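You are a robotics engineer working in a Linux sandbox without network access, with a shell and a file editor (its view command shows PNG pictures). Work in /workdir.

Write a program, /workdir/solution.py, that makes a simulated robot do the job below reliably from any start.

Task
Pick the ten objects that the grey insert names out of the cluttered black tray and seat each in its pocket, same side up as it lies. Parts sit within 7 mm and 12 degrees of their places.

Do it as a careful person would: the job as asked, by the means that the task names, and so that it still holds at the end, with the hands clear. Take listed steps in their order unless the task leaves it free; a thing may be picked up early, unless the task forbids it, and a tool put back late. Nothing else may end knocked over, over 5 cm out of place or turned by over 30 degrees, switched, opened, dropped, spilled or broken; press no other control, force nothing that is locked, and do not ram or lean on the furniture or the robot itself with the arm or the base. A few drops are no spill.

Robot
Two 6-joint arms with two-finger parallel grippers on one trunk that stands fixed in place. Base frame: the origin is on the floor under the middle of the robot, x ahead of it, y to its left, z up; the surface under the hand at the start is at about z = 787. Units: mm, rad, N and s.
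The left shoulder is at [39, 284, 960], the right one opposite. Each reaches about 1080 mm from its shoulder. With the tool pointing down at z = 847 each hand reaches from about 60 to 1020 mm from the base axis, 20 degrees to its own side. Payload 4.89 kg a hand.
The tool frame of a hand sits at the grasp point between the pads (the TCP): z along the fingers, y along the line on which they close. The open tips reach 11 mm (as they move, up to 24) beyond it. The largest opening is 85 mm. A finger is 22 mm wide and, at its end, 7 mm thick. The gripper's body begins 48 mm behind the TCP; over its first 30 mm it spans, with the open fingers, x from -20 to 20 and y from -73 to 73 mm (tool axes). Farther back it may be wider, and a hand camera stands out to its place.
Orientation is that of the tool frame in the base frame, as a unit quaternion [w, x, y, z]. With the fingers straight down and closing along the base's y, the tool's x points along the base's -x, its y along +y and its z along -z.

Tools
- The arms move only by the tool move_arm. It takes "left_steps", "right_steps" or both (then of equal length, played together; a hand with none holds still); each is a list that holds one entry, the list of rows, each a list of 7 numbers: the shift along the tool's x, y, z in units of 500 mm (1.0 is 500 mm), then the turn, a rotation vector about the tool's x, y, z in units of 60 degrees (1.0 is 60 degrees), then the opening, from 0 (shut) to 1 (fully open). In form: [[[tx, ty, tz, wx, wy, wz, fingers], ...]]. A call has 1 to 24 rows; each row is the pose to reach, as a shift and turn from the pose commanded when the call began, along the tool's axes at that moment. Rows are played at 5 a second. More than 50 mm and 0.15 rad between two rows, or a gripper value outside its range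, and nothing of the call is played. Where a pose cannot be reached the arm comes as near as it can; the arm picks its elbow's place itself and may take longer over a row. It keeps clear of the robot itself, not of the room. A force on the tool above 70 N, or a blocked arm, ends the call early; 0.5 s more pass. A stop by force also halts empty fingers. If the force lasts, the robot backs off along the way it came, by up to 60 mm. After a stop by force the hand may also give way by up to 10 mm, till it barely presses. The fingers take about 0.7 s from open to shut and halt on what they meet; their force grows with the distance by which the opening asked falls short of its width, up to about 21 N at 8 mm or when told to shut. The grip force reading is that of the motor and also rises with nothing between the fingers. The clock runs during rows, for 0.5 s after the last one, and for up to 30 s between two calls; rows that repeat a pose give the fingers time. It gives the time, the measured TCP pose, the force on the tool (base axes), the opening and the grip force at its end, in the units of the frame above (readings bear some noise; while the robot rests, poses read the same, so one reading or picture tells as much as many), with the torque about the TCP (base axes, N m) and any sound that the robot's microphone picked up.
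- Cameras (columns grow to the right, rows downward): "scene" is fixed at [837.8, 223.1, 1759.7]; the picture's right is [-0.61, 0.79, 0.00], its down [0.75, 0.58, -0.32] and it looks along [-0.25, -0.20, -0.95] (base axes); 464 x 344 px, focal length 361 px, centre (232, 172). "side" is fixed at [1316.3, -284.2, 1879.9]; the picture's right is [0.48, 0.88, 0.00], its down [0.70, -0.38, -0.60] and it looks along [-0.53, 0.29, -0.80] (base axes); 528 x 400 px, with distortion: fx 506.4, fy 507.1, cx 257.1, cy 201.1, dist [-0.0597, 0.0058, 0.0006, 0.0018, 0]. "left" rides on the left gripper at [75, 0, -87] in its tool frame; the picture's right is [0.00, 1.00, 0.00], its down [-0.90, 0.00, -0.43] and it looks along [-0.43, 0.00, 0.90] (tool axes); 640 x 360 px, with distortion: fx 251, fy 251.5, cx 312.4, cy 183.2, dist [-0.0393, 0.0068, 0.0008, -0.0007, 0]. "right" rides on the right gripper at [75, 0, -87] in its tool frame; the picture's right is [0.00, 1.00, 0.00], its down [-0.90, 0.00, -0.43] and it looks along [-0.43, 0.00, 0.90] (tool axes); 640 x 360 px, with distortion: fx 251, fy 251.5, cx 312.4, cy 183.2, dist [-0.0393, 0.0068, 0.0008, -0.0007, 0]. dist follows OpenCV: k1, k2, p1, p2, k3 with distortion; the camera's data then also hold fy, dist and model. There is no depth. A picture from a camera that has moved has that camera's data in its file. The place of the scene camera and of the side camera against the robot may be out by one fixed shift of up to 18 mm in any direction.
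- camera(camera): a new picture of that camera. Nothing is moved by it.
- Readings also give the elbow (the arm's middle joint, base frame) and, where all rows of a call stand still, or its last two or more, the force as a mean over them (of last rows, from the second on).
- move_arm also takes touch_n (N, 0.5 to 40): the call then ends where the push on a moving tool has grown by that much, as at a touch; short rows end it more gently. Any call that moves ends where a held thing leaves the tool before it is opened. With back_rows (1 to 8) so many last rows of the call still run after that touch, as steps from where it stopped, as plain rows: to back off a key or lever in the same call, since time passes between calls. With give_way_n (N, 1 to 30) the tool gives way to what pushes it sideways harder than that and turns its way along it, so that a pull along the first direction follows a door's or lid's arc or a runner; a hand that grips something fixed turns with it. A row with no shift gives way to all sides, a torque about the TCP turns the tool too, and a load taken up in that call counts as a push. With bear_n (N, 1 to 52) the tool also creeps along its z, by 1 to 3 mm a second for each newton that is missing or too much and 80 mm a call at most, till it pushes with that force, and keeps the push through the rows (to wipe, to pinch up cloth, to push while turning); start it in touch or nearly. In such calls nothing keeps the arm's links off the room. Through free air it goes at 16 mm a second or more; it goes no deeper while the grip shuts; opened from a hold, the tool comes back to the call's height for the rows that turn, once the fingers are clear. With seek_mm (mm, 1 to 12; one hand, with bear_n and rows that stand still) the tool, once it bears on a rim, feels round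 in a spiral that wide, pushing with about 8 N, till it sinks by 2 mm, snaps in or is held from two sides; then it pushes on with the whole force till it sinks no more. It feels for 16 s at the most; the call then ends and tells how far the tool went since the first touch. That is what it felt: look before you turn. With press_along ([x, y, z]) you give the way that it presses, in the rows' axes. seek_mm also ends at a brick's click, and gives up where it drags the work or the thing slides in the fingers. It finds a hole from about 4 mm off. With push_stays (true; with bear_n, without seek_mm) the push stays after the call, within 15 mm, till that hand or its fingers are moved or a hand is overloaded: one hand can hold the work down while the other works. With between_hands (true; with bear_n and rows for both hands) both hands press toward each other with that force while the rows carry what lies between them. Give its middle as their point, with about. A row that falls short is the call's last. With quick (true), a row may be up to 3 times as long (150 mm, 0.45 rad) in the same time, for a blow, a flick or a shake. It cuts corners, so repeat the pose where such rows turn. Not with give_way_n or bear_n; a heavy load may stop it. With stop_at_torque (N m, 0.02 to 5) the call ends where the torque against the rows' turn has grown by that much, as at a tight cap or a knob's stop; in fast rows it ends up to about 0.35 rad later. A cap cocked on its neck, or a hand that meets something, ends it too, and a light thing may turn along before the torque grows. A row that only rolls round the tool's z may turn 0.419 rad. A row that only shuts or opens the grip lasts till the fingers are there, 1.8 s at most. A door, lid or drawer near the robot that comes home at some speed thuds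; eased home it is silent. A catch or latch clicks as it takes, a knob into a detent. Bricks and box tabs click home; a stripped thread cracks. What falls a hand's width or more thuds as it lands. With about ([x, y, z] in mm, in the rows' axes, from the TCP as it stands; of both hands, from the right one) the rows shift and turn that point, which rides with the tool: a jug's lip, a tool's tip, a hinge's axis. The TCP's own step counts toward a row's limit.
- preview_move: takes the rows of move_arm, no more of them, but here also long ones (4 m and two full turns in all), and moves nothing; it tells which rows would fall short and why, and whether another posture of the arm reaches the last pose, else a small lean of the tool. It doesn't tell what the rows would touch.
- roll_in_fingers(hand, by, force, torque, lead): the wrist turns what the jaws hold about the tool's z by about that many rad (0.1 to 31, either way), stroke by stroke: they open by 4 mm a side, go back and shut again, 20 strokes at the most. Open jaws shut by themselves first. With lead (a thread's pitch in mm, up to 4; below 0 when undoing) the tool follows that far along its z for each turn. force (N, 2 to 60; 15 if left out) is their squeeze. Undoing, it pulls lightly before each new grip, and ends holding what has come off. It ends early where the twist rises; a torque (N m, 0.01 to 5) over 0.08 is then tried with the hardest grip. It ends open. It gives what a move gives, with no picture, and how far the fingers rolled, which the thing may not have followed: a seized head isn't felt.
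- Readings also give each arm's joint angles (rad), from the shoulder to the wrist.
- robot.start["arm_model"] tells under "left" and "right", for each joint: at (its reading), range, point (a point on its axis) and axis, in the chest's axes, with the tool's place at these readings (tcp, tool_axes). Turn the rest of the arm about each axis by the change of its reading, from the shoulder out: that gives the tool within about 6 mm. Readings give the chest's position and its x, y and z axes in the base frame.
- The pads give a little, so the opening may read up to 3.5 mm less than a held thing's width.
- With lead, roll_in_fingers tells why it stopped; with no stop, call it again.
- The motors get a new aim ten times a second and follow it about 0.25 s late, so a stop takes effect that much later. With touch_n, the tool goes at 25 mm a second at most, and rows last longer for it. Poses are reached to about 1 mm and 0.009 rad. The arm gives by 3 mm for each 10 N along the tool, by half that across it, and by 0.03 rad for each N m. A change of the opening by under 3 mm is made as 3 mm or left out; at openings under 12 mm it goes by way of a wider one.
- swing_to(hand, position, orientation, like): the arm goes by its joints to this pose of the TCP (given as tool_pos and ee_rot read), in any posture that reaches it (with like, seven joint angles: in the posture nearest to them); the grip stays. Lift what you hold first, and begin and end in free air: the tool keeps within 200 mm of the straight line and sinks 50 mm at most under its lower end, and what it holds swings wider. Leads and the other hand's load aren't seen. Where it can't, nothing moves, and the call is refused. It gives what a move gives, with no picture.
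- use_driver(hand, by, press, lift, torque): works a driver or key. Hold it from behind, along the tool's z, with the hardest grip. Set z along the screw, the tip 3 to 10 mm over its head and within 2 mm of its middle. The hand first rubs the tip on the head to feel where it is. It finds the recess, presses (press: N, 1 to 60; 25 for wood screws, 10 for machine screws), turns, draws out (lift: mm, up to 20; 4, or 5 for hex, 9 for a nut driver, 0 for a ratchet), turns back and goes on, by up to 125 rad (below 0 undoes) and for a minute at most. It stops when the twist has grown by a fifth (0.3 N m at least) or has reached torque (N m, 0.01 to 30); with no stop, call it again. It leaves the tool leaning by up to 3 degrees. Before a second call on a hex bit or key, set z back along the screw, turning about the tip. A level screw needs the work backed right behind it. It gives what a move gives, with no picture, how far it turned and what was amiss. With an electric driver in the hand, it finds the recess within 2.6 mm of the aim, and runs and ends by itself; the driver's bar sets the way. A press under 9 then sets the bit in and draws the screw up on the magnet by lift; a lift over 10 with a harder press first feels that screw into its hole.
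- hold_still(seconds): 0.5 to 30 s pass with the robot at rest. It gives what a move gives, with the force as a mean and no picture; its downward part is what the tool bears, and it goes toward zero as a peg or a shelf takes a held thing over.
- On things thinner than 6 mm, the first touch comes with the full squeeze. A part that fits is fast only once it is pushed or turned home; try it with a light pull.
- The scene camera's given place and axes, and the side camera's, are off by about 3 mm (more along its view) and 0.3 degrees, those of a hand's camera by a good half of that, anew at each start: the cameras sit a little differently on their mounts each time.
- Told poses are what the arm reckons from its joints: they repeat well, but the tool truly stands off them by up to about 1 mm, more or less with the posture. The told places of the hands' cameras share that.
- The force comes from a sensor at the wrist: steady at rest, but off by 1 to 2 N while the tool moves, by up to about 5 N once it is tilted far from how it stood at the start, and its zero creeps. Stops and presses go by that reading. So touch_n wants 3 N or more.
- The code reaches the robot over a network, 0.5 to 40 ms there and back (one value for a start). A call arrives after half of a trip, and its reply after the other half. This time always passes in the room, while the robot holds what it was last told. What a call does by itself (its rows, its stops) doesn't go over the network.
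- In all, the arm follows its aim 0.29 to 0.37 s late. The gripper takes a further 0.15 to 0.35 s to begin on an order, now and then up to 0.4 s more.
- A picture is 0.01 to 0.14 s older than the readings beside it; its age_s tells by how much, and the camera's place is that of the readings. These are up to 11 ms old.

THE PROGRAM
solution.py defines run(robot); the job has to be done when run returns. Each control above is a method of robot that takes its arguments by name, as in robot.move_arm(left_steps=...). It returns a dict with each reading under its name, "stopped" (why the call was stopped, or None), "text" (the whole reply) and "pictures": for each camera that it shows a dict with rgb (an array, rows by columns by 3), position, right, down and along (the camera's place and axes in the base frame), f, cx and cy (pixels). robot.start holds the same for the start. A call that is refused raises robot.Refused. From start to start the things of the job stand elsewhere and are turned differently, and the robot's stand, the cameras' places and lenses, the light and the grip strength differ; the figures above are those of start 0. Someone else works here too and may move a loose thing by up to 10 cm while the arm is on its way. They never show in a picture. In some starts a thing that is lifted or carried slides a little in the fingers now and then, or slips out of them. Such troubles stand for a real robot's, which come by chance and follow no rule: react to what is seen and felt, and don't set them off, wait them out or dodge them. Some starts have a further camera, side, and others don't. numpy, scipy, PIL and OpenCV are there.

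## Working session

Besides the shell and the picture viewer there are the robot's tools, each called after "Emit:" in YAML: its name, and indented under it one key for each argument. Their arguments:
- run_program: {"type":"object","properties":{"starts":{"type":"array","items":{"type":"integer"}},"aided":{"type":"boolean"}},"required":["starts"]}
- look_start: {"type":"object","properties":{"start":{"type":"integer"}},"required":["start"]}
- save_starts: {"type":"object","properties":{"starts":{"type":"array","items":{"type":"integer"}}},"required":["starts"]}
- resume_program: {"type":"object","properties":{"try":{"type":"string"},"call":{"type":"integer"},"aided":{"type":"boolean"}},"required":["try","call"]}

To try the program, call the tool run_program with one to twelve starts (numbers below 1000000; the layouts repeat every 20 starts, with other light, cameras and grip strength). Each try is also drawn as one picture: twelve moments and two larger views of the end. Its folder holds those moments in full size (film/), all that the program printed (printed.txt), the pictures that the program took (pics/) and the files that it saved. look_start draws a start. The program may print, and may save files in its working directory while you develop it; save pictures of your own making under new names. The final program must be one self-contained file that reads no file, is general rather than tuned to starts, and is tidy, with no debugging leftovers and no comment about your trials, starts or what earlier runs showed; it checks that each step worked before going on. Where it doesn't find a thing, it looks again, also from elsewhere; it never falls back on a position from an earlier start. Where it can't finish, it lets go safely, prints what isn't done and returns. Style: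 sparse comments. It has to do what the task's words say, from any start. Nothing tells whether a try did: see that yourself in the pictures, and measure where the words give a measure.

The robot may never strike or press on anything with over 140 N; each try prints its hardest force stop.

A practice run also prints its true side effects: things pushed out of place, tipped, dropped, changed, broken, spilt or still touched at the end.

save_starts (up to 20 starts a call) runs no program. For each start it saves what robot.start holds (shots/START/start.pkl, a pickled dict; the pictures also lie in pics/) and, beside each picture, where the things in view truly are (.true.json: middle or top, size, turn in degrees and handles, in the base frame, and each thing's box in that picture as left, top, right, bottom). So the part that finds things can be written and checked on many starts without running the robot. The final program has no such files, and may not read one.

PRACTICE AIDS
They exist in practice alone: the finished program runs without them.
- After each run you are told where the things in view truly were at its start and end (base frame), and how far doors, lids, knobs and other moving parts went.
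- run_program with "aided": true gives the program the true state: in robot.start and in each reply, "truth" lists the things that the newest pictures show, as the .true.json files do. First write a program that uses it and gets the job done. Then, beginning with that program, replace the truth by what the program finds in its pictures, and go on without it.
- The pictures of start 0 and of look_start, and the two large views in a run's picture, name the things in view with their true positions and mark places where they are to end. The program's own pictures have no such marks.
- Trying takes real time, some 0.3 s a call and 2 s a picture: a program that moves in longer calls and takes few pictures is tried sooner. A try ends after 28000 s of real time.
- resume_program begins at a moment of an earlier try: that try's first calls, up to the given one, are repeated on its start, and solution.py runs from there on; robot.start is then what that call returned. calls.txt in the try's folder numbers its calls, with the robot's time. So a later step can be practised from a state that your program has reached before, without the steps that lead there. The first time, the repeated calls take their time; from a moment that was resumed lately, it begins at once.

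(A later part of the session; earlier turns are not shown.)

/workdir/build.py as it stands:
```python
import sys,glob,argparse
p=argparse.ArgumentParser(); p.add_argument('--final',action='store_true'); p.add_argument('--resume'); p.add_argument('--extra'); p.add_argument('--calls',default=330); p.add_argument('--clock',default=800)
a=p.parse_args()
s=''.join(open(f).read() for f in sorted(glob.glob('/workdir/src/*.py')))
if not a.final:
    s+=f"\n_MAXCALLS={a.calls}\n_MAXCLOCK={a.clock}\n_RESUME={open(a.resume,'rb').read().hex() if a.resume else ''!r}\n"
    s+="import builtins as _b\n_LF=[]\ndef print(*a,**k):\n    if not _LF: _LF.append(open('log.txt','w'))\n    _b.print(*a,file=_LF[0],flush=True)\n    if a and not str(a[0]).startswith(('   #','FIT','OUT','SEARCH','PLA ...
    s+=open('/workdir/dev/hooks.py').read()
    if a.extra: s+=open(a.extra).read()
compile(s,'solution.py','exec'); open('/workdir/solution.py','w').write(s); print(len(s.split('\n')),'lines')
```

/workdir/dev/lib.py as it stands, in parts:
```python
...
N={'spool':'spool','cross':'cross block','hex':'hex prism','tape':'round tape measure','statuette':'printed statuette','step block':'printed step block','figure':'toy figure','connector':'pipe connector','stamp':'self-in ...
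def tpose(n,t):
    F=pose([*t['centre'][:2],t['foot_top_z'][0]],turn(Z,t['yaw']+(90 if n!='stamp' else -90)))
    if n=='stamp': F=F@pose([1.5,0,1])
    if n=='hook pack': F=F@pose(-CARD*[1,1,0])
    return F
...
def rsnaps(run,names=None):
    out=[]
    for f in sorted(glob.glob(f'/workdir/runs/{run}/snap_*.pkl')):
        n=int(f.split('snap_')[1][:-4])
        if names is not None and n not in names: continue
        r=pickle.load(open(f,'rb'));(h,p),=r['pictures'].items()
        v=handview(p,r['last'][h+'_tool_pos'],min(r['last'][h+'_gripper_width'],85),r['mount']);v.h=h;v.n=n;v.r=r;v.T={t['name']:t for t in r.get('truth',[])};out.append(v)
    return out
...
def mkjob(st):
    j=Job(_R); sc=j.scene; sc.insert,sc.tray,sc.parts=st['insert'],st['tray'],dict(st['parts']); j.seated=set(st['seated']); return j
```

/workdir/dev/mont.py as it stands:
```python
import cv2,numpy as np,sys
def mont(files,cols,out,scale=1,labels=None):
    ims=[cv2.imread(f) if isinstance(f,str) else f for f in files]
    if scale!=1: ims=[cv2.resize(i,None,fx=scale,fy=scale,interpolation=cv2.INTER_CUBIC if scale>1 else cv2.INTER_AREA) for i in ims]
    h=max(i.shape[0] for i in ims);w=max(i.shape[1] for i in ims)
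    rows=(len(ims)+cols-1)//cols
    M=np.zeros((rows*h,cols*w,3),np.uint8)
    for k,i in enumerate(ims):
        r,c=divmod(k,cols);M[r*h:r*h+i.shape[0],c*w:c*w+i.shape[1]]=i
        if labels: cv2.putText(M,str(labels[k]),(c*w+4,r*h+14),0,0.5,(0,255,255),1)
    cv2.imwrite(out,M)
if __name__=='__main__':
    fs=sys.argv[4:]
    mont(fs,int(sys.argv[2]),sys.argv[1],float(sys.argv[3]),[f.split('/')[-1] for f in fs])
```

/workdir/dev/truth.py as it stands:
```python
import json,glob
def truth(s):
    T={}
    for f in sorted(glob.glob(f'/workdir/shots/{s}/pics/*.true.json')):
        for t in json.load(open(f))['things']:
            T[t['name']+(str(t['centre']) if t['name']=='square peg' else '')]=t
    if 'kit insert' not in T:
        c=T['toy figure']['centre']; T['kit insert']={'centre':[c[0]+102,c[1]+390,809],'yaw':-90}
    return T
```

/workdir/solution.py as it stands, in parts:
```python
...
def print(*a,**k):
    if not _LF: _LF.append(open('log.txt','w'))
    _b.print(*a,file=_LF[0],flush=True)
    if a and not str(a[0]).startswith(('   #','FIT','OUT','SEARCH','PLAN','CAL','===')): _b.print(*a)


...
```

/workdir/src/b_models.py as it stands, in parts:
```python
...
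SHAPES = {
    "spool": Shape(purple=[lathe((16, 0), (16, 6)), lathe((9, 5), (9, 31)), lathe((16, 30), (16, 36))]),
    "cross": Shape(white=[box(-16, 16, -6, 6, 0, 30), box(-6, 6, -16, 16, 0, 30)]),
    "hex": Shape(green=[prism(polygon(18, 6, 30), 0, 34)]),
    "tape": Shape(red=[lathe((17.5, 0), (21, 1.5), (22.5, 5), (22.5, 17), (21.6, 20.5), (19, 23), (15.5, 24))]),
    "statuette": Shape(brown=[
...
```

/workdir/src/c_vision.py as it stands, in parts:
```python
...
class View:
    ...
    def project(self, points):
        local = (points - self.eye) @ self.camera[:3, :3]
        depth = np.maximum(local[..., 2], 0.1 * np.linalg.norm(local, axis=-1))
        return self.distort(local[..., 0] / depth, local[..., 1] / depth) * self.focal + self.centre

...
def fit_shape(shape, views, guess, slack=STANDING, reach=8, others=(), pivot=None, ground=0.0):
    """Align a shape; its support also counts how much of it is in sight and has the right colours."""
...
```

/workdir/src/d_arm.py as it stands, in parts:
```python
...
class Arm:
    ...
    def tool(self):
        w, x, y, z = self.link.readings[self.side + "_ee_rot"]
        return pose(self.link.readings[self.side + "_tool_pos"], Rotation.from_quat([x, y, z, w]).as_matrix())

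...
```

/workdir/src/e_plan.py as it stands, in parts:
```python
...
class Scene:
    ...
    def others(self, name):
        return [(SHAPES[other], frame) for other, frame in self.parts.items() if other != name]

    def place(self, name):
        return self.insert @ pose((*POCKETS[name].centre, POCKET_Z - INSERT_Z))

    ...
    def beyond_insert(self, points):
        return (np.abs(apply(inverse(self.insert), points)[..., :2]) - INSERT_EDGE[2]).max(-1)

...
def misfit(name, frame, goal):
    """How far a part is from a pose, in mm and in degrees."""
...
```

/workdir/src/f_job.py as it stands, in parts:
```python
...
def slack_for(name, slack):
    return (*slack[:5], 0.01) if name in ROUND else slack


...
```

View /workdir/view/a.png

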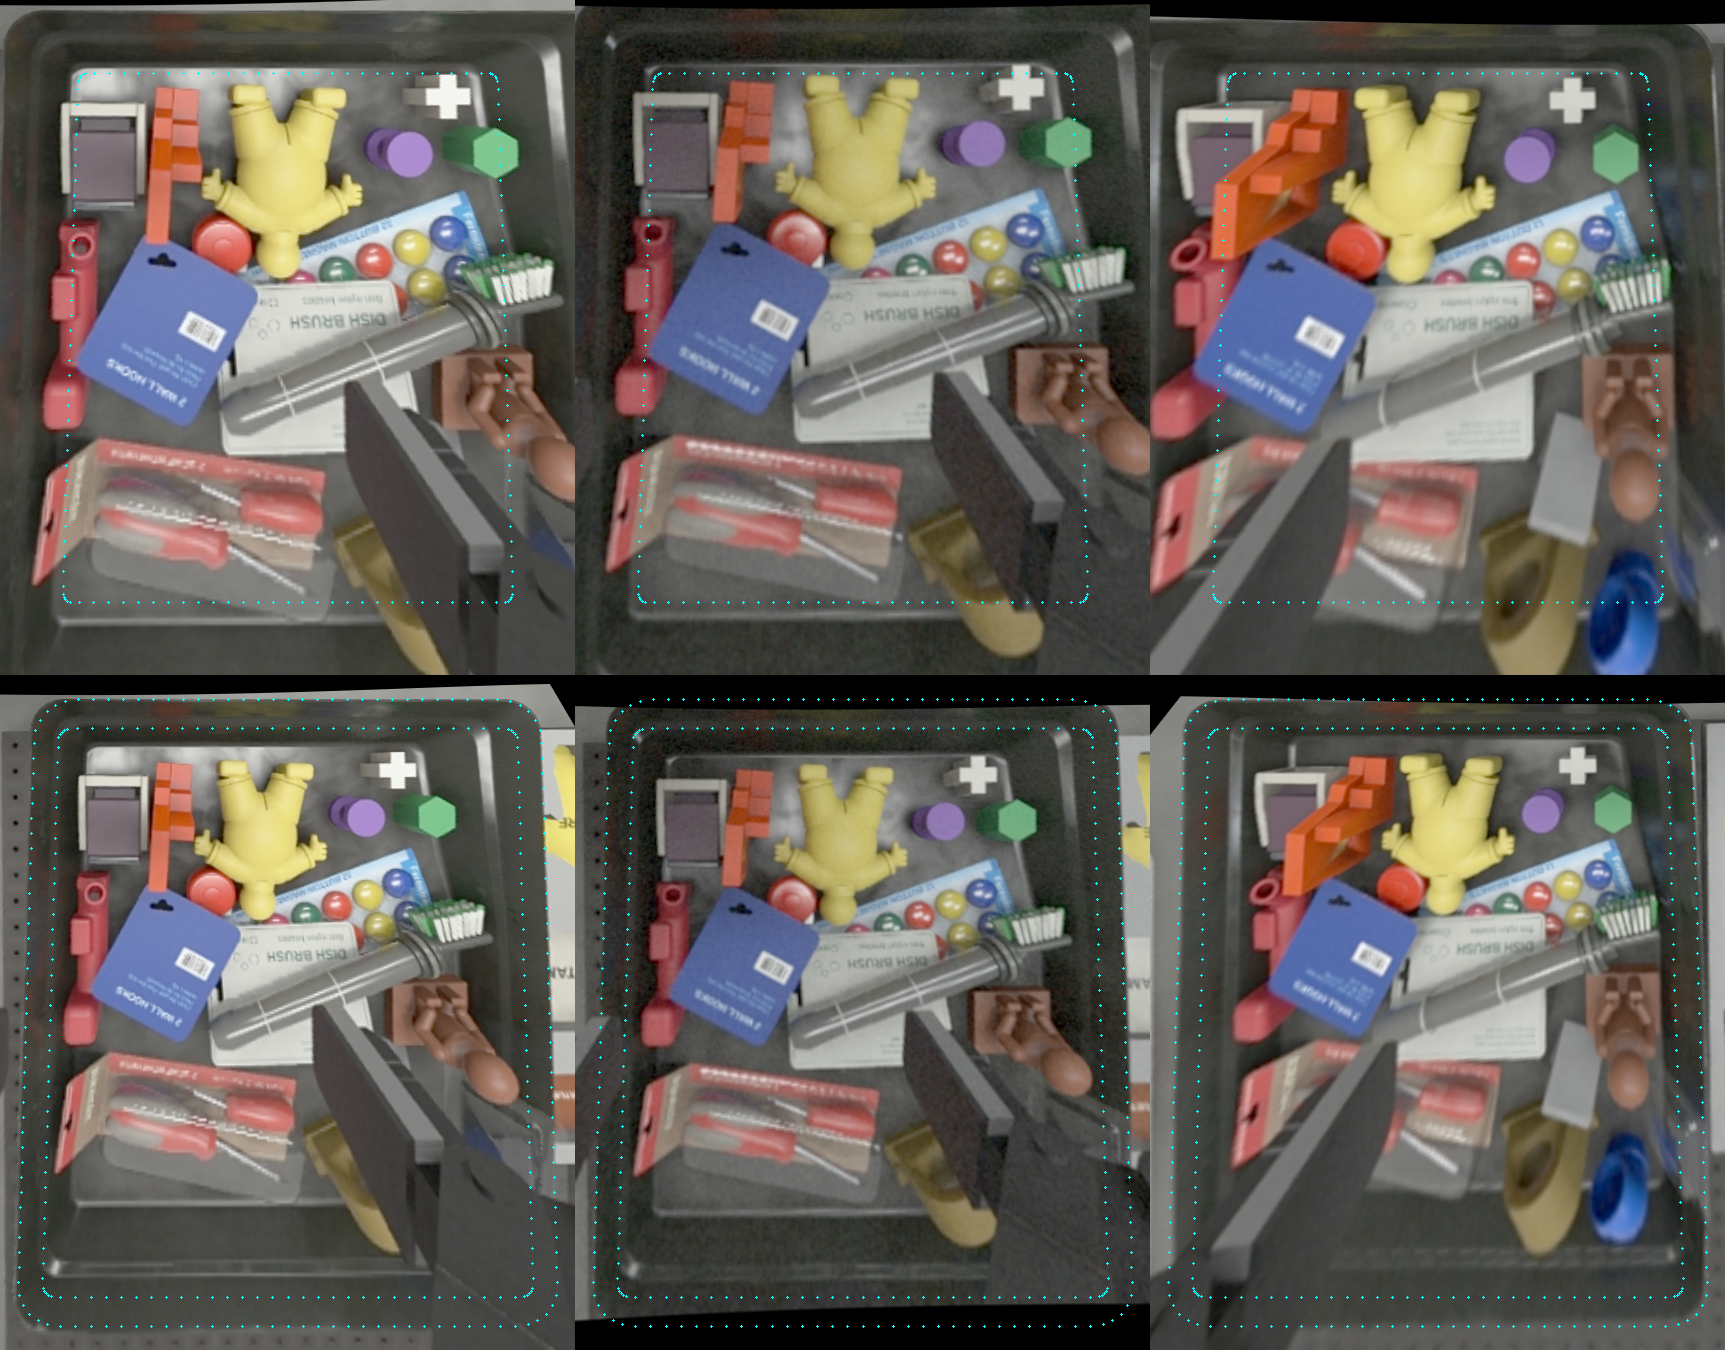

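```bash
cd /workdir/dev; cat > t8.py <<'E'
from lib import *
R={n:([],[]) for n in SHAPES}
for run in sys.argv[1:]:
    for v in rsnaps(run,range(0,170)):
        st=v.r['state']
        if st['insert'] is None or v.r['last'][v.h+'_grip_force']>3: continue
        job=mkjob(st); sc=job.scene
        if sc.beyond_insert(v.tool[:3,3])>30: continue
        sc.parts={n:tpose(n,v.T[N[n]]) for n in SHAPES if N[n] in v.T}
        for n in SHAPES:
            pl=sc.place(n); u=v.project(pl[:3,3])
            if not(60<u[0]<580 and 30<u[1]<260) or v.blocked[int(u[1]),int(u[0])]: continue
            there=n in sc.parts and misfit(n,sc.parts[n],pl)[0]<12
            f=fit_shape(SHAPES[n],[v],pl,slack_for(n,(5,5,1,1.5,1.5,5)),8,sc.others(n),ground=818)
            R[n][int(there)].append((f.support,*misfit(n,f.frame,sc.parts[n] if there else pl)))
for n in R:
    e,t=(np.array(sorted(x)) for x in R[n])
    print(n,'EMPTY top',e[-3:].round(2).tolist() if len(e) else '', '\n    FULL sup',np.percentile(t[:,0],[0,20,50]) if len(t) else '', 'mm',np.percentile(t[:,1],[50,90,100]) if len(t) else '','deg',np.percentile(t[:,2],[50,90,100]) if len(t) else '')
E
timeout 550 python t8.py 014_start22 014_start24
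```

```text
spool EMPTY top  
    FULL sup [0.62 0.73 0.81] mm [0.93 1.72 1.95] deg [0.28 0.48 0.5 ]
cross EMPTY top [[0.22, 2.62, 4.78], [0.23, 0.51, 0.96]] 
    FULL sup [0.56 0.73 0.79] mm [1.09 1.33 1.56] deg [0.54 0.73 0.75]
hex EMPTY top [[0.0, 2.43, 1.15]] 
    FULL sup [0.37 0.74 0.81] mm [0.59 1.11 1.8 ] deg [0.36 0.74 0.83]
tape EMPTY top [[0.39, 2.84, 0.04], [0.58, 3.73, 0.1], [0.67, 6.85, 0.25]] 
    FULL sup [0.85 0.88 0.9 ] mm [1.57 2.36 2.39] deg [0.15 0.16 0.16]
statuette EMPTY top [[0.01, 2.09, 2.35], [0.02, 6.34, 0.37], [0.03, 2.25, 0.31]] 
    FULL sup [0.63 0.65 0.66] mm [2.33 3.37 3.98] deg [1.09 1.98 2.14]
step block EMPTY top  
    FULL sup [0.83 0.83 0.86] mm [0.89 1.3  1.43] deg [0.78 1.2  1.35]
figure EMPTY top [[0.44, 6.81, 2.92], [0.45, 5.87, 3.0]] 
    FULL sup [0.63 0.64 0.64] mm [1.32 1.35 1.36] deg [0.38 0.59 0.64]
connector EMPTY top [[0.08, 1.69, 1.3], [0.15, 9.17, 1.58], [0.26, 0.73, 0.97]] 
    FULL sup  mm  deg 
stamp EMPTY top [[0.0, 1.6, 1.84], [0.0, 4.65, 1.52], [0.0, 5.72, 0.96]] 
    FULL sup [0.52 0.88 0.91] mm [1.59 1.67 1.74] deg [1.02 1.52 1.73]
hook pack EMPTY top [[0.02, 7.77, 1.15], [0.03, 5.33, 1.27], [0.05, 7.35, 1.09]] 
    FULL sup [0.64 0.73 0.8 ] mm [1.19 1.29 1.33] deg [0.41 0.84 1.01]
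```

```bash
cd /workdir; wc -l src/*.py dev/*.py build.py; cat src/a_geom.py src/b_models.py
```

```text
   292 src/a_geom.py
   142 src/b_models.py
   307 src/c_vision.py
   163 src/d_arm.py
   215 src/e_plan.py
   395 src/f_job.py
    58 dev/base0.py
    18 dev/bench.py
    34 dev/bench_make.py
    32 dev/c1.py
     4 dev/ed.py
    10 dev/f1.py
     9 dev/f2.py
    10 dev/f3.py
    11 dev/f4.py
    59 dev/fitm.py
    36 dev/g1.py
    83 dev/hooks.py
    51 dev/lib.py
    14 dev/mont.py
    22 dev/p1.py
    17 dev/t1.py
     8 dev/t2.py
    24 dev/t3.py
    10 dev/t4.py
    54 dev/t4b.py
    17 dev/t5.py
    14 dev/t6.py
    25 dev/t7.py
    18 dev/t8.py
     9 dev/truth.py
    19 dev/u1.py
    20 dev/u2.py
    19 dev/u3.py
    12 dev/u4.py
    50 dev/v0.py
     4 dev/x1.py
     9 dev/x2.py
    17 dev/x3.py
    10 build.py
  2321 total
"""Kitting: take the ten named parts out of the tray and seat each in its pocket of the insert.

Lengths are in mm. A pose is a 4 x 4 matrix in the base frame unless it is said otherwise.
"""
from collections import namedtuple
from functools import cached_property, lru_cache, partial
from itertools import product

import cv2
import numpy as np
from scipy import ndimage
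from scipy.spatial import ConvexHull
from scipy.spatial.transform import Rotation

X, Y, Z = np.eye(3)
DOWN = np.diag([-1.0, 1.0, -1.0])


# ---------------------------------------------------------------- geometry

def unit(v):
    v = np.asarray(v, float)
    return v / (np.linalg.norm(v, axis=-1, keepdims=True) + 1e-12)


def spin(vector):
    return Rotation.from_rotvec(vector).as_matrix()


def turn(axis, degrees):
    return spin(unit(axis) * np.radians(degrees))


def rotvec(rotation):
    return Rotation.from_matrix(rotation[:3, :3]).as_rotvec()


def angle(a, b):
    return np.degrees(np.arccos(np.clip(unit(a) @ unit(b), -1, 1)))


def swing(a, b):
    """The least rotation that takes direction a to b."""
    axis = np.cross(a, b)
    if np.linalg.norm(axis) < 1e-6:
        axis = np.cross(a, X if abs(a[0]) < 0.9 else Y)
    return turn(axis, angle(a, b))


def pose(position=(0, 0, 0), rotation=np.eye(3)):
    matrix = np.eye(4)
    matrix[:3, :3], matrix[:3, 3] = rotation, position
    return matrix


def inverse(frame):
    return pose(-frame[:3, 3] @ frame[:3, :3], frame[:3, :3].T)


def apply(frame, points):
    return np.asarray(points) @ frame[:3, :3].T + frame[:3, 3]


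def shifted(frame, by):
    return pose(frame[:3, 3] + by, frame[:3, :3])


def ramp(value, low, high):
    return np.clip((value - low) / (high - low), 0, 1)


def plane_grid(xs, ys, z):
    return np.stack(np.broadcast_arrays(xs[:, None], ys[None, :], float(z)), -1)


def sample(image, pixels, mode=cv2.INTER_LINEAR, outside=0):
    pixels = np.clip(pixels, -50, 5000).astype(np.float32)
    if pixels.ndim == 2:
        return sample(image, pixels[None], mode, outside)[0]
    return cv2.remap(image, pixels, None, mode, borderValue=outside)


def fill_hull(image, pixels, value=1):
    corners = np.round(np.clip(pixels, -2000, 2000) * 16).astype(np.int32)
    cv2.fillConvexPoly(image, cv2.convexHull(corners), value, shift=4)


def rectangle(length, width):
    return np.array([(-1, -1), (1, -1), (1, 1), (-1, 1)]) * (length / 2, width / 2)


def polygon(radius, sides, phase=0.0):
    at = np.radians(phase + np.arange(sides) * 360 / sides)
    return radius * np.c_[np.cos(at), np.sin(at)]


def rounded(length, width, radius):
    arc = polygon(radius, 24, 7.5) / np.cos(np.radians(7.5))
    return arc + np.sign(arc) * (length / 2 - radius, width / 2 - radius)


def plus(span, arm):
    quarter = np.array([(span, -arm), (span, arm), (arm, arm)]) / 2
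    return np.vstack([quarter @ turn(Z, 90 * k)[:2, :2].T for k in range(4)])


def symmetric(half):
    return np.vstack([half, np.array(half)[::-1] * (1, -1)])


# Convex solids, each given by its corner points.

def prism(outline, low, high, axis=2):
    return np.vstack([np.insert(np.array(outline, float), axis, end, axis=1) for end in (low, high)])


def box(x0, x1, y0, y1, z0, z1):
    return prism([(x0, y0), (x1, y0), (x1, y1), (x0, y1)], z0, z1)


def lathe(*profile, sides=24):
    return np.vstack([np.insert(polygon(radius, sides), 2, z, axis=1) for radius, z in profile])


def ball(centre, radii):
    latitudes = np.radians(np.linspace(-80, 80, 9))
    return lathe(*zip(np.cos(latitudes), np.sin(latitudes)), sides=16) * radii + centre


def rod(start, end, radius, end_radius):
    along = np.subtract(end, start)
    points = lathe((radius, 0), (end_radius, np.linalg.norm(along)), sides=16)
    return points @ swing(Z, unit(along)).T + start


def pebble(centre, size, radius, roll=0.0):
    """A box with rounded edges, rolled about x."""
    signs = box(-1, 1, -1, 1, -1, 1)[:, None]
    bulge = unit(box(0, 1, 0, 1, 0, 1)[1:])
    points = signs * (np.divide(size, 2) - radius + radius * bulge)
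    return points.reshape(-1, 3) @ turn(X, roll).T + centre


def both_sides(*solids):
    return [solid * (1, side, 1) for solid in solids for side in (1, -1)]


# Points along edges: direction, the normals of the two faces, the length stood for, the colour.
Edges = namedtuple("Edges", "point along face_a face_b length colour")


def edge_samples(segments, spacing):
    rows = []
    for start, end, face_a, face_b, colour in segments:
        length = np.linalg.norm(end - start)
        count = max(1, round(length / spacing))
        for share in (np.arange(count) + 0.5) / count:
            point = start + share * (end - start)
            rows.append((point, unit(end - start), face_a, face_b, length / count, colour))
    return Edges(*map(np.array, zip(*rows)))


def subset(table, keep):
    return type(table)(*(column[keep] for column in table))


class Outline:
    """Flat loops with the material to the left of their direction, and walls of some depth below."""

    def __init__(self, loops, colour, spacing, depth=0.0):
        loops = [np.insert(np.array(loop, float), 2, 0, axis=1) for loop in loops]
        self.depth = depth
        self.edges = edge_samples([(a, b, Z, unit(np.cross(b - a, Z)), colour) for loop in loops
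                                   for a, b in zip(loop, np.roll(loop, -1, 0))], spacing)

    def contour(self, view, frame):
        edges = self.edges
        sight = apply(inverse(frame), view.eye) - edges.point
        wall_pixels = view.focal[0] * self.depth * (sight * edges.face_b).sum(1) / (sight * sight).sum(1)
        edges = subset(edges, (wall_pixels <= 0) | (wall_pixels > 4))
        return edges, edges.face_b, np.ones(len(edges.point), bool)


class Shape:
    """A union of coloured convex solids."""
    CELL, MARGIN = 2.0, 24.0

    def __init__(self, **solids):
        self.solids = [(colour, points) for colour, group in solids.items() for points in group]
        self.colours = list(solids)
        self.corners = np.vstack([points for _, points in self.solids])
        self.low, self.high = self.corners.min(0), self.corners.max(0)
        self.middle = (self.low + self.high) / 2
        self.radius = np.linalg.norm(self.corners - self.middle, axis=1).max()

    @cached_property
    def planes(self):
        return [np.unique(ConvexHull(points).equations.round(4), axis=0) for _, points in self.solids]

    def depths(self, points):
        points = points.astype(np.float32)
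        return np.array([(points @ planes[:, :3].T.astype(np.float32) + planes[:, 3].astype(np.float32)).max(1)
                         for planes in self.planes])

    @cached_property
    def edges(self):
        tables = []
        for index, (colour, points) in enumerate(self.solids):
            hull = ConvexHull(points)
            normals = hull.equations[:, :3]
            segments = [(*points[np.delete(hull.simplices[a], k)], normals[a], normals[b], colour)
                        for (a, k), b in np.ndenumerate(hull.neighbors)
                        if a < b and normals[a] @ normals[b] < 0.99999]
            table = edge_samples(segments, 2.5)
            buried = (np.delete(self.depths(table.point), index, 0) < 0.3).any(0)
            tables.append(subset(table, ~buried))
        return Edges(*map(np.concatenate, zip(*tables)))

    @cached_property
    def field(self):
        xs, ys, zs = (np.arange(low - self.MARGIN, high + self.MARGIN, self.CELL)
                      for low, high in zip(self.low, self.high))
        layers = [self.depths(plane_grid(xs, ys, z).reshape(-1, 3)).min(0) for z in zs]
        return np.stack(layers, -1).reshape(len(xs), len(ys), len(zs))

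    def distance(self, points):
        cells = (points - self.low + self.MARGIN) / self.CELL
        return ndimage.map_coordinates(self.field, cells.T, order=1, cval=self.MARGIN)

    @cached_property
    def inner(self):
        return np.argwhere(self.field < 0) * self.CELL + self.low - self.MARGIN

    @cached_property
    def skin(self):
        """Points on the surface, a few mm apart."""
        near = np.argwhere((self.field > -1.7) & (self.field < 0.5)) * self.CELL + self.low - self.MARGIN
        points = np.vstack([self.edges.point, near])
        return points[np.unique(points // 5, axis=0, return_index=True)[1]]

    @cached_property
    def rests(self):
        """The directions, in its own axes, that can point up while it lies still; the steadiest first."""
        planes = ConvexHull(self.corners - self.inner.mean(0)).equations
        ups, heights = -planes[:, :3], -planes[:, 3]
        feet = -ups * heights[:, None]
        stable = (feet @ planes[:, :3].T + planes[:, 3]).max(1) < 0.05
        return ups[stable][np.argsort(heights[stable])]

    def hides(self, points, eye):
        """Whether the shape stands between each of its points and the eye."""
        rays = unit(eye - points)
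        hidden = np.zeros(len(points), bool)
        for planes in self.planes:
            slope = rays @ planes[:, :3].T + 1e-9
            reach = -(points @ planes[:, :3].T + planes[:, 3] + 0.2) / slope
            enter = np.where(slope < 0, reach, 0).max(1)
            leave = np.where(slope > 0, reach, np.inf).min(1)
            hidden |= leave > np.maximum(enter, 0)
        return hidden

    def draw(self, project, size, colour=None):
        mask = np.zeros(size, np.uint8)
        for own, points in self.solids:
            if own == colour or (colour is None and own != "clear"):
                fill_hull(mask, project(points))
        return mask

    def contour(self, view, frame):
        """The edges that show in the view, the way out from each, and which of them are outline."""
        edges, eye = self.edges, apply(inverse(frame), view.eye)
        seen_a, seen_b = (((eye - edges.point) * face).sum(1) > 0 for face in (edges.face_a, edges.face_b))
        sharp = (edges.face_a * edges.face_b).sum(1) < 0.6
        chosen = np.flatnonzero(((seen_a != seen_b) | (seen_a & sharp)) & (edges.colour != "clear"))
        edges, rim, sharp = subset(edges, chosen), (seen_a != seen_b)[chosen], sharp[chosen]
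        a_is_lower = (edges.face_a - edges.face_b) @ frame[2, :3] < 0
        side = np.where(a_is_lower[:, None], edges.face_a - edges.face_b, edges.face_b - edges.face_a)
        side[rim] = (edges.face_a + edges.face_b)[rim]
        out = unit(np.cross(edges.along, eye - edges.point))
        out *= np.sign((out * side).sum(1))[:, None]

        def project(points):
            return view.project(apply(frame, points))

        pixels = project(edges.point)
        beside = pixels + 1.8 * unit(project(edges.point + out) - pixels)
        for colour in self.colours:
            covered = sample(self.draw(project, view.size, colour), beside, cv2.INTER_NEAREST) > 0
            rim &= ~(covered & (edges.colour == colour))
        keep = rim | sharp
        keep[keep] = ~self.hides(edges.point[keep], eye)
        return subset(edges, keep), out[keep], rim[keep]


# ---------------------------------------------------------------- the kit

CARD = 35.1 * Z

# The parts as they sit in their pockets. What is "clear" takes up room but is not looked for.
SHAPES = {
    "spool": Shape(purple=[lathe((16, 0), (16, 6)), lathe((9, 5), (9, 31)), lathe((16, 30), (16, 36))]),
    "cross": Shape(white=[box(-16, 16, -6, 6, 0, 30), box(-6, 6, -16, 16, 0, 30)]),
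    "hex": Shape(green=[prism(polygon(18, 6, 30), 0, 34)]),
    "tape": Shape(red=[lathe((17.5, 0), (21, 1.5), (22.5, 5), (22.5, 17), (21.6, 20.5), (19, 23), (15.5, 24))]),
    "statuette": Shape(brown=[
        box(-28.5, 28.5, -34.5, 34.5, 0, 13.5), lathe((19.5, 13), (13.5, 52)) + 6.5 * X,
        ball((6.5, 0, 49.5), (14, 19.5, 6.5)), ball((5.5, 0, 72), (15.5, 15.5, 15.5)),
        *both_sides(rod((7.5, 19, 52), (2.5, 21, 34), 5.5, 5.5), rod((2.5, 21, 36), (-20, 11, 36), 5, 5),
                    pebble((-12, 11, 22), (30, 10, 20), 3))]),
    "step block": Shape(orange=[
        box(-49, 10, -16.5, 16.5, 0, 16.5), box(-23, 10, -4, 16.5, 0, 31.5),
        prism([(-7.5, 0), (-4, 55.5), (1, 67), (10, 67), (10, 0)], -4, 16.5, axis=1),
        prism([(-40, 0), (-27, 35.5), (-13, 40), (49, 40), (49, 0)], -16.5, -3, axis=1),
        prism([(-31.3, 0), (3, 75), (49, 75), (49, 0)], -16.5, -3, axis=1)]),
    "figure": Shape(yellow=[
        ball((-1, 0, 21), (42.5, 31.5, 21)), ball((27.5, 0, 19.5), (14, 32, 14.5)),
        ball((55, 0, 21.5), (16.5, 16, 16)), rod((34, 0, 21.5), (50, 0, 21.5), 13, 13),
        *both_sides(rod((-2, 10.5, 19), (-57, 25.5, 16), 19, 15.5), pebble((-64, 29, 18), (14.5, 23.5, 33), 4),
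                    rod((25, 15.5, 19.5), (11.5, 45, 20.5), 13.5, 10), pebble((7.5, 53, 20.5), (15.5, 13, 8.5), 3),
                    rod((7, 49, 24), (-5.5, 49, 20.5), 2.8, 2.8))]),
    "connector": Shape(crimson=[
        rod((-60, 1.5, 13), (45, -0.5, 12.5), 13.2, 13.2), rod((-43, 2.5, 19), (-59, 9, 44.5), 9.5, 9.5),
        pebble((-15.5, -6.5, 23.5), (31.5, 17, 16.5), 3), pebble((52.5, -5, 24.5), (31.5, 26, 46), 6),
        pebble((37.5, 8, 6), (31, 14, 12), 2), pebble((-59.5, 1.5, 12), (13, 27, 24), 4)]),
    "stamp": Shape(
        white=[*both_sides(prism([(-34.5, 0), (-34.5, 36), (-1, 35.5), (31, 31), (31, 2.5), (-1, 0)], 24.5, 30, 1)),
               box(-34.5, -25.5, -26, 26, 32, 36), box(-34.5, -25.5, -26, 26, 0, 4)],
        plum=[prism([(-14, 1), (-14, 34.5), (35, 33), (35, 0)], -23.5, 23.5, axis=1)],
        clear=[box(35, 43, -22.5, 22.5, 2, 31), box(-23, -14, -19, 19, 4, 30)]),
    "hook pack": Shape(blue=[prism(rounded(112, 94, 9), 0.4, 0.9) + CARD],
                       clear=[box(-20.5, 34.5, -18.5, 28.5, 0, 34.5)]),
}

# Turns about z, in degrees, that leave a part as it was.
SYMMETRY = {"spool": 15, "tape": 15, "hex": 60, "cross": 90}
ROUND = ("spool", "tape")
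PACK = "hook pack"

# Where the pads close, along which axis, on what width, how far the tips pass that point, and how poor a grip it is.
Grip = namedtuple("Grip", "centre axis width depth cost")
GRIPS = {
    "spool": [Grip((0, 0, 30), Y, 32, 12, 0)],
    "cross": [Grip((0, 0, 25), Y, 32, 9, 0), Grip((0, 0, 25), unit(X + Y), 31, 9, 1)],
    "hex": [Grip((0, 0, 26), X, 31, 9, 0)],
    "tape": [Grip((0, 0, 15), Y, 44.5, 6, 0), Grip((6, 0, 15), Y, 44.5, 6, 0.4),
             Grip((0, 0, 17.5), Y, 44.5, 5, 0.7)],
    "statuette": [Grip((5, 0, 46), Y, 52, 8, 0)]
    + [Grip((5.5, 0, 72), turn(Z, heading) @ Y, 31, 9, 2) for heading in range(0, 180, 30)],
    "step block": [Grip((3, 0, 58), Y, 33, 11, 0), Grip((27, -9.7, 64), Y, 13.7, 10, 1)],
    "figure": [Grip((-10, 0, 21), Y, 66, 6, 0), Grip((55, 0, 22), Y, 32, 7, 4)],
    "connector": [Grip((11, 0, 15), Y, 27, 7, 0), Grip((-12, -6.5, 29), Y, 18, 3.5, 1),
                  Grip((50, -5, 40), Y, 26, 9, 1)],
    "stamp": [Grip((7, 0, 28), Y, 60, 11, 0), Grip((7, 0, 29), Y, 60, 6, 0.5)],
    "hook pack": [Grip((-55, 3, CARD[2]), Z, 0.8, 22, 0)],
}

FIGURE_POCKET = symmetric([
    (74, 2.8), (68.5, 13), (57.4, 18.8), (51.5, 18.6), (46.2, 16.7), (42.5, 18.2), (25.8, 49.3), (19.5, 53.7),
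    (17.5, 59.7), (14.3, 62.2), (0.5, 62.4), (-9, 53.2), (-10.5, 47.2), (-4.3, 40), (-4.5, 37.5), (-7.5, 35.5),
    (-13.4, 35.4), (-43.5, 41.8), (-49.8, 44.3), (-56, 43), (-68, 44.3), (-72.2, 42), (-74.3, 39), (-73.7, 18.2),
    (-66.3, 13), (-62.2, 7.4), (-52, 3.7), (-50, 0.5)])

# Each pocket's middle on the insert, its outline and the colour of its floor.
Pocket = namedtuple("Pocket", "centre outline colour")
POCKETS = {
    "spool": Pocket((150, 92), polygon(18.5, 24), "purple"),
    "cross": Pocket((150, 10), plus(36.6, 16.6), "white"),
    "hex": Pocket((80, -8), polygon(20.4, 6, 30), "green"),
    "tape": Pocket((5, -8), polygon(26.2, 32), "red"),
    "statuette": Pocket((150, -98), rectangle(63.6, 75.6), "brown"),
    "step block": Pocket((-130, 40), rectangle(104.6, 39.6), "orange"),
    "figure": Pocket((-112, -72), FIGURE_POCKET, "yellow"),
    "connector": Pocket((-112, 112), rectangle(142.6, 42.6), "crimson"),
    "stamp": Pocket((32, -98), rectangle(93.6, 66.6), "white"),
    "hook pack": Pocket((40, 90), rectangle(77.6, 65.6), "blue"),
}

TABLE_Z, BOARD_Z, FLOOR_Z, POCKET_Z, INSERT_Z, RIM_Z, CLUTTER_Z = 787.0, 800.0, 803.0, 806.0, 819.0, 862.0, 890.0
INSERT_EDGE, TRAY_EDGE, TRAY_FLOOR = rectangle(400, 300), rounded(499, 424, 36), np.array([211.5, 174.0])
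TRAY_SLOPE = 0.55
INSERT = Outline([INSERT_EDGE] + [pocket.outline[::-1] + pocket.centre for pocket in POCKETS.values()],
                 "grey", 4, INSERT_Z - POCKET_Z)
TRAY = Outline([TRAY_EDGE], "black", 8)


# ---------------------------------------------------------------- the gripper, in its tool frame

WIDEST = 85.0
CAMERA_MOUNT = pose((75, 0, -87), turn(Y, -25.5) @ turn(Z, 90))

# The open fingers' outline as their own camera sees it, drawn on a plane through them.
FINGER_PLANE = pose((6, 0, 0), np.array([Z, Y, -X]).T)
FINGERS = Outline([symmetric([
    (-70, 9), (-39.5, 36.5), (-39.3, 34.2), (-10.5, 34.2), (-3.6, 36.4), (12.1, 43.1), (14.4, 44.9), (14.3, 52.7),
    (5.4, 52.7), (5.4, 55), (0.6, 56.9), (-22.8, 56.9), (-25.2, 60.1), (-27.8, 61.2), (-30.4, 61.3), (-32.8, 68.2),
    (-30.3, 71.5), (-29.7, 75.2), (-31.2, 78.7), (-33.6, 80.6), (-36.8, 81), (-70, 77)])], "black", 1.5)


def tip_length(opening):
    """How far the finger tips reach beyond the TCP."""
    return np.sqrt(57.15 ** 2 - (opening / 2 - 4.9) ** 2) - 32.3


@lru_cache(maxsize=None)
def finger_solids(opening):
    gap, tip = opening / 2, tip_length(opening)
    knuckle = (0, np.interp(gap, (0, 17, 42), (54, 58, 61)), np.interp(gap, (0, 17, 42), (-62, -74, -90)))
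    joint = prism(polygon(8, 8), -14, 14, axis=0)
    return [box(-20, 20, -40, 40, -100, -62)] + both_sides(
        box(-11, 11, gap, gap + 7, tip - 38, tip), box(-8, 8, gap + 7, gap + 13, tip - 38, tip - 8),
        prism([(gap, tip - 38), (gap + 15, tip - 38), (gap + 31, tip - 48), (20, -88), (6, -80)], -17, 17, axis=0),
        np.vstack([joint + (0, gap + 24, tip - 48), joint + knuckle]))


WRIST_SOLIDS = [box(37, 100, -15, 15, -125, -80), box(-54, -28, -20, 20, -120, -80),
                lathe((38, -90), (42, -240), sides=12)]


def wire_points(solids, spacing):
    """Points along the edges of solids and across their faces."""
    points = []
    for corners in solids:
        for triangle in corners[ConvexHull(corners).simplices]:
            for a, b in zip(triangle, np.roll(triangle, 1, 0)):
                points.append(np.linspace(a, b, 2 + int(np.linalg.norm(a - b) / spacing)))
    return np.unique(np.vstack(points).round(1), axis=0)


WRIST_POINTS = wire_points(WRIST_SOLIDS, 16)


@lru_cache(maxsize=None)
def finger_points(opening):
    return wire_points(finger_solids(opening), 9)
```

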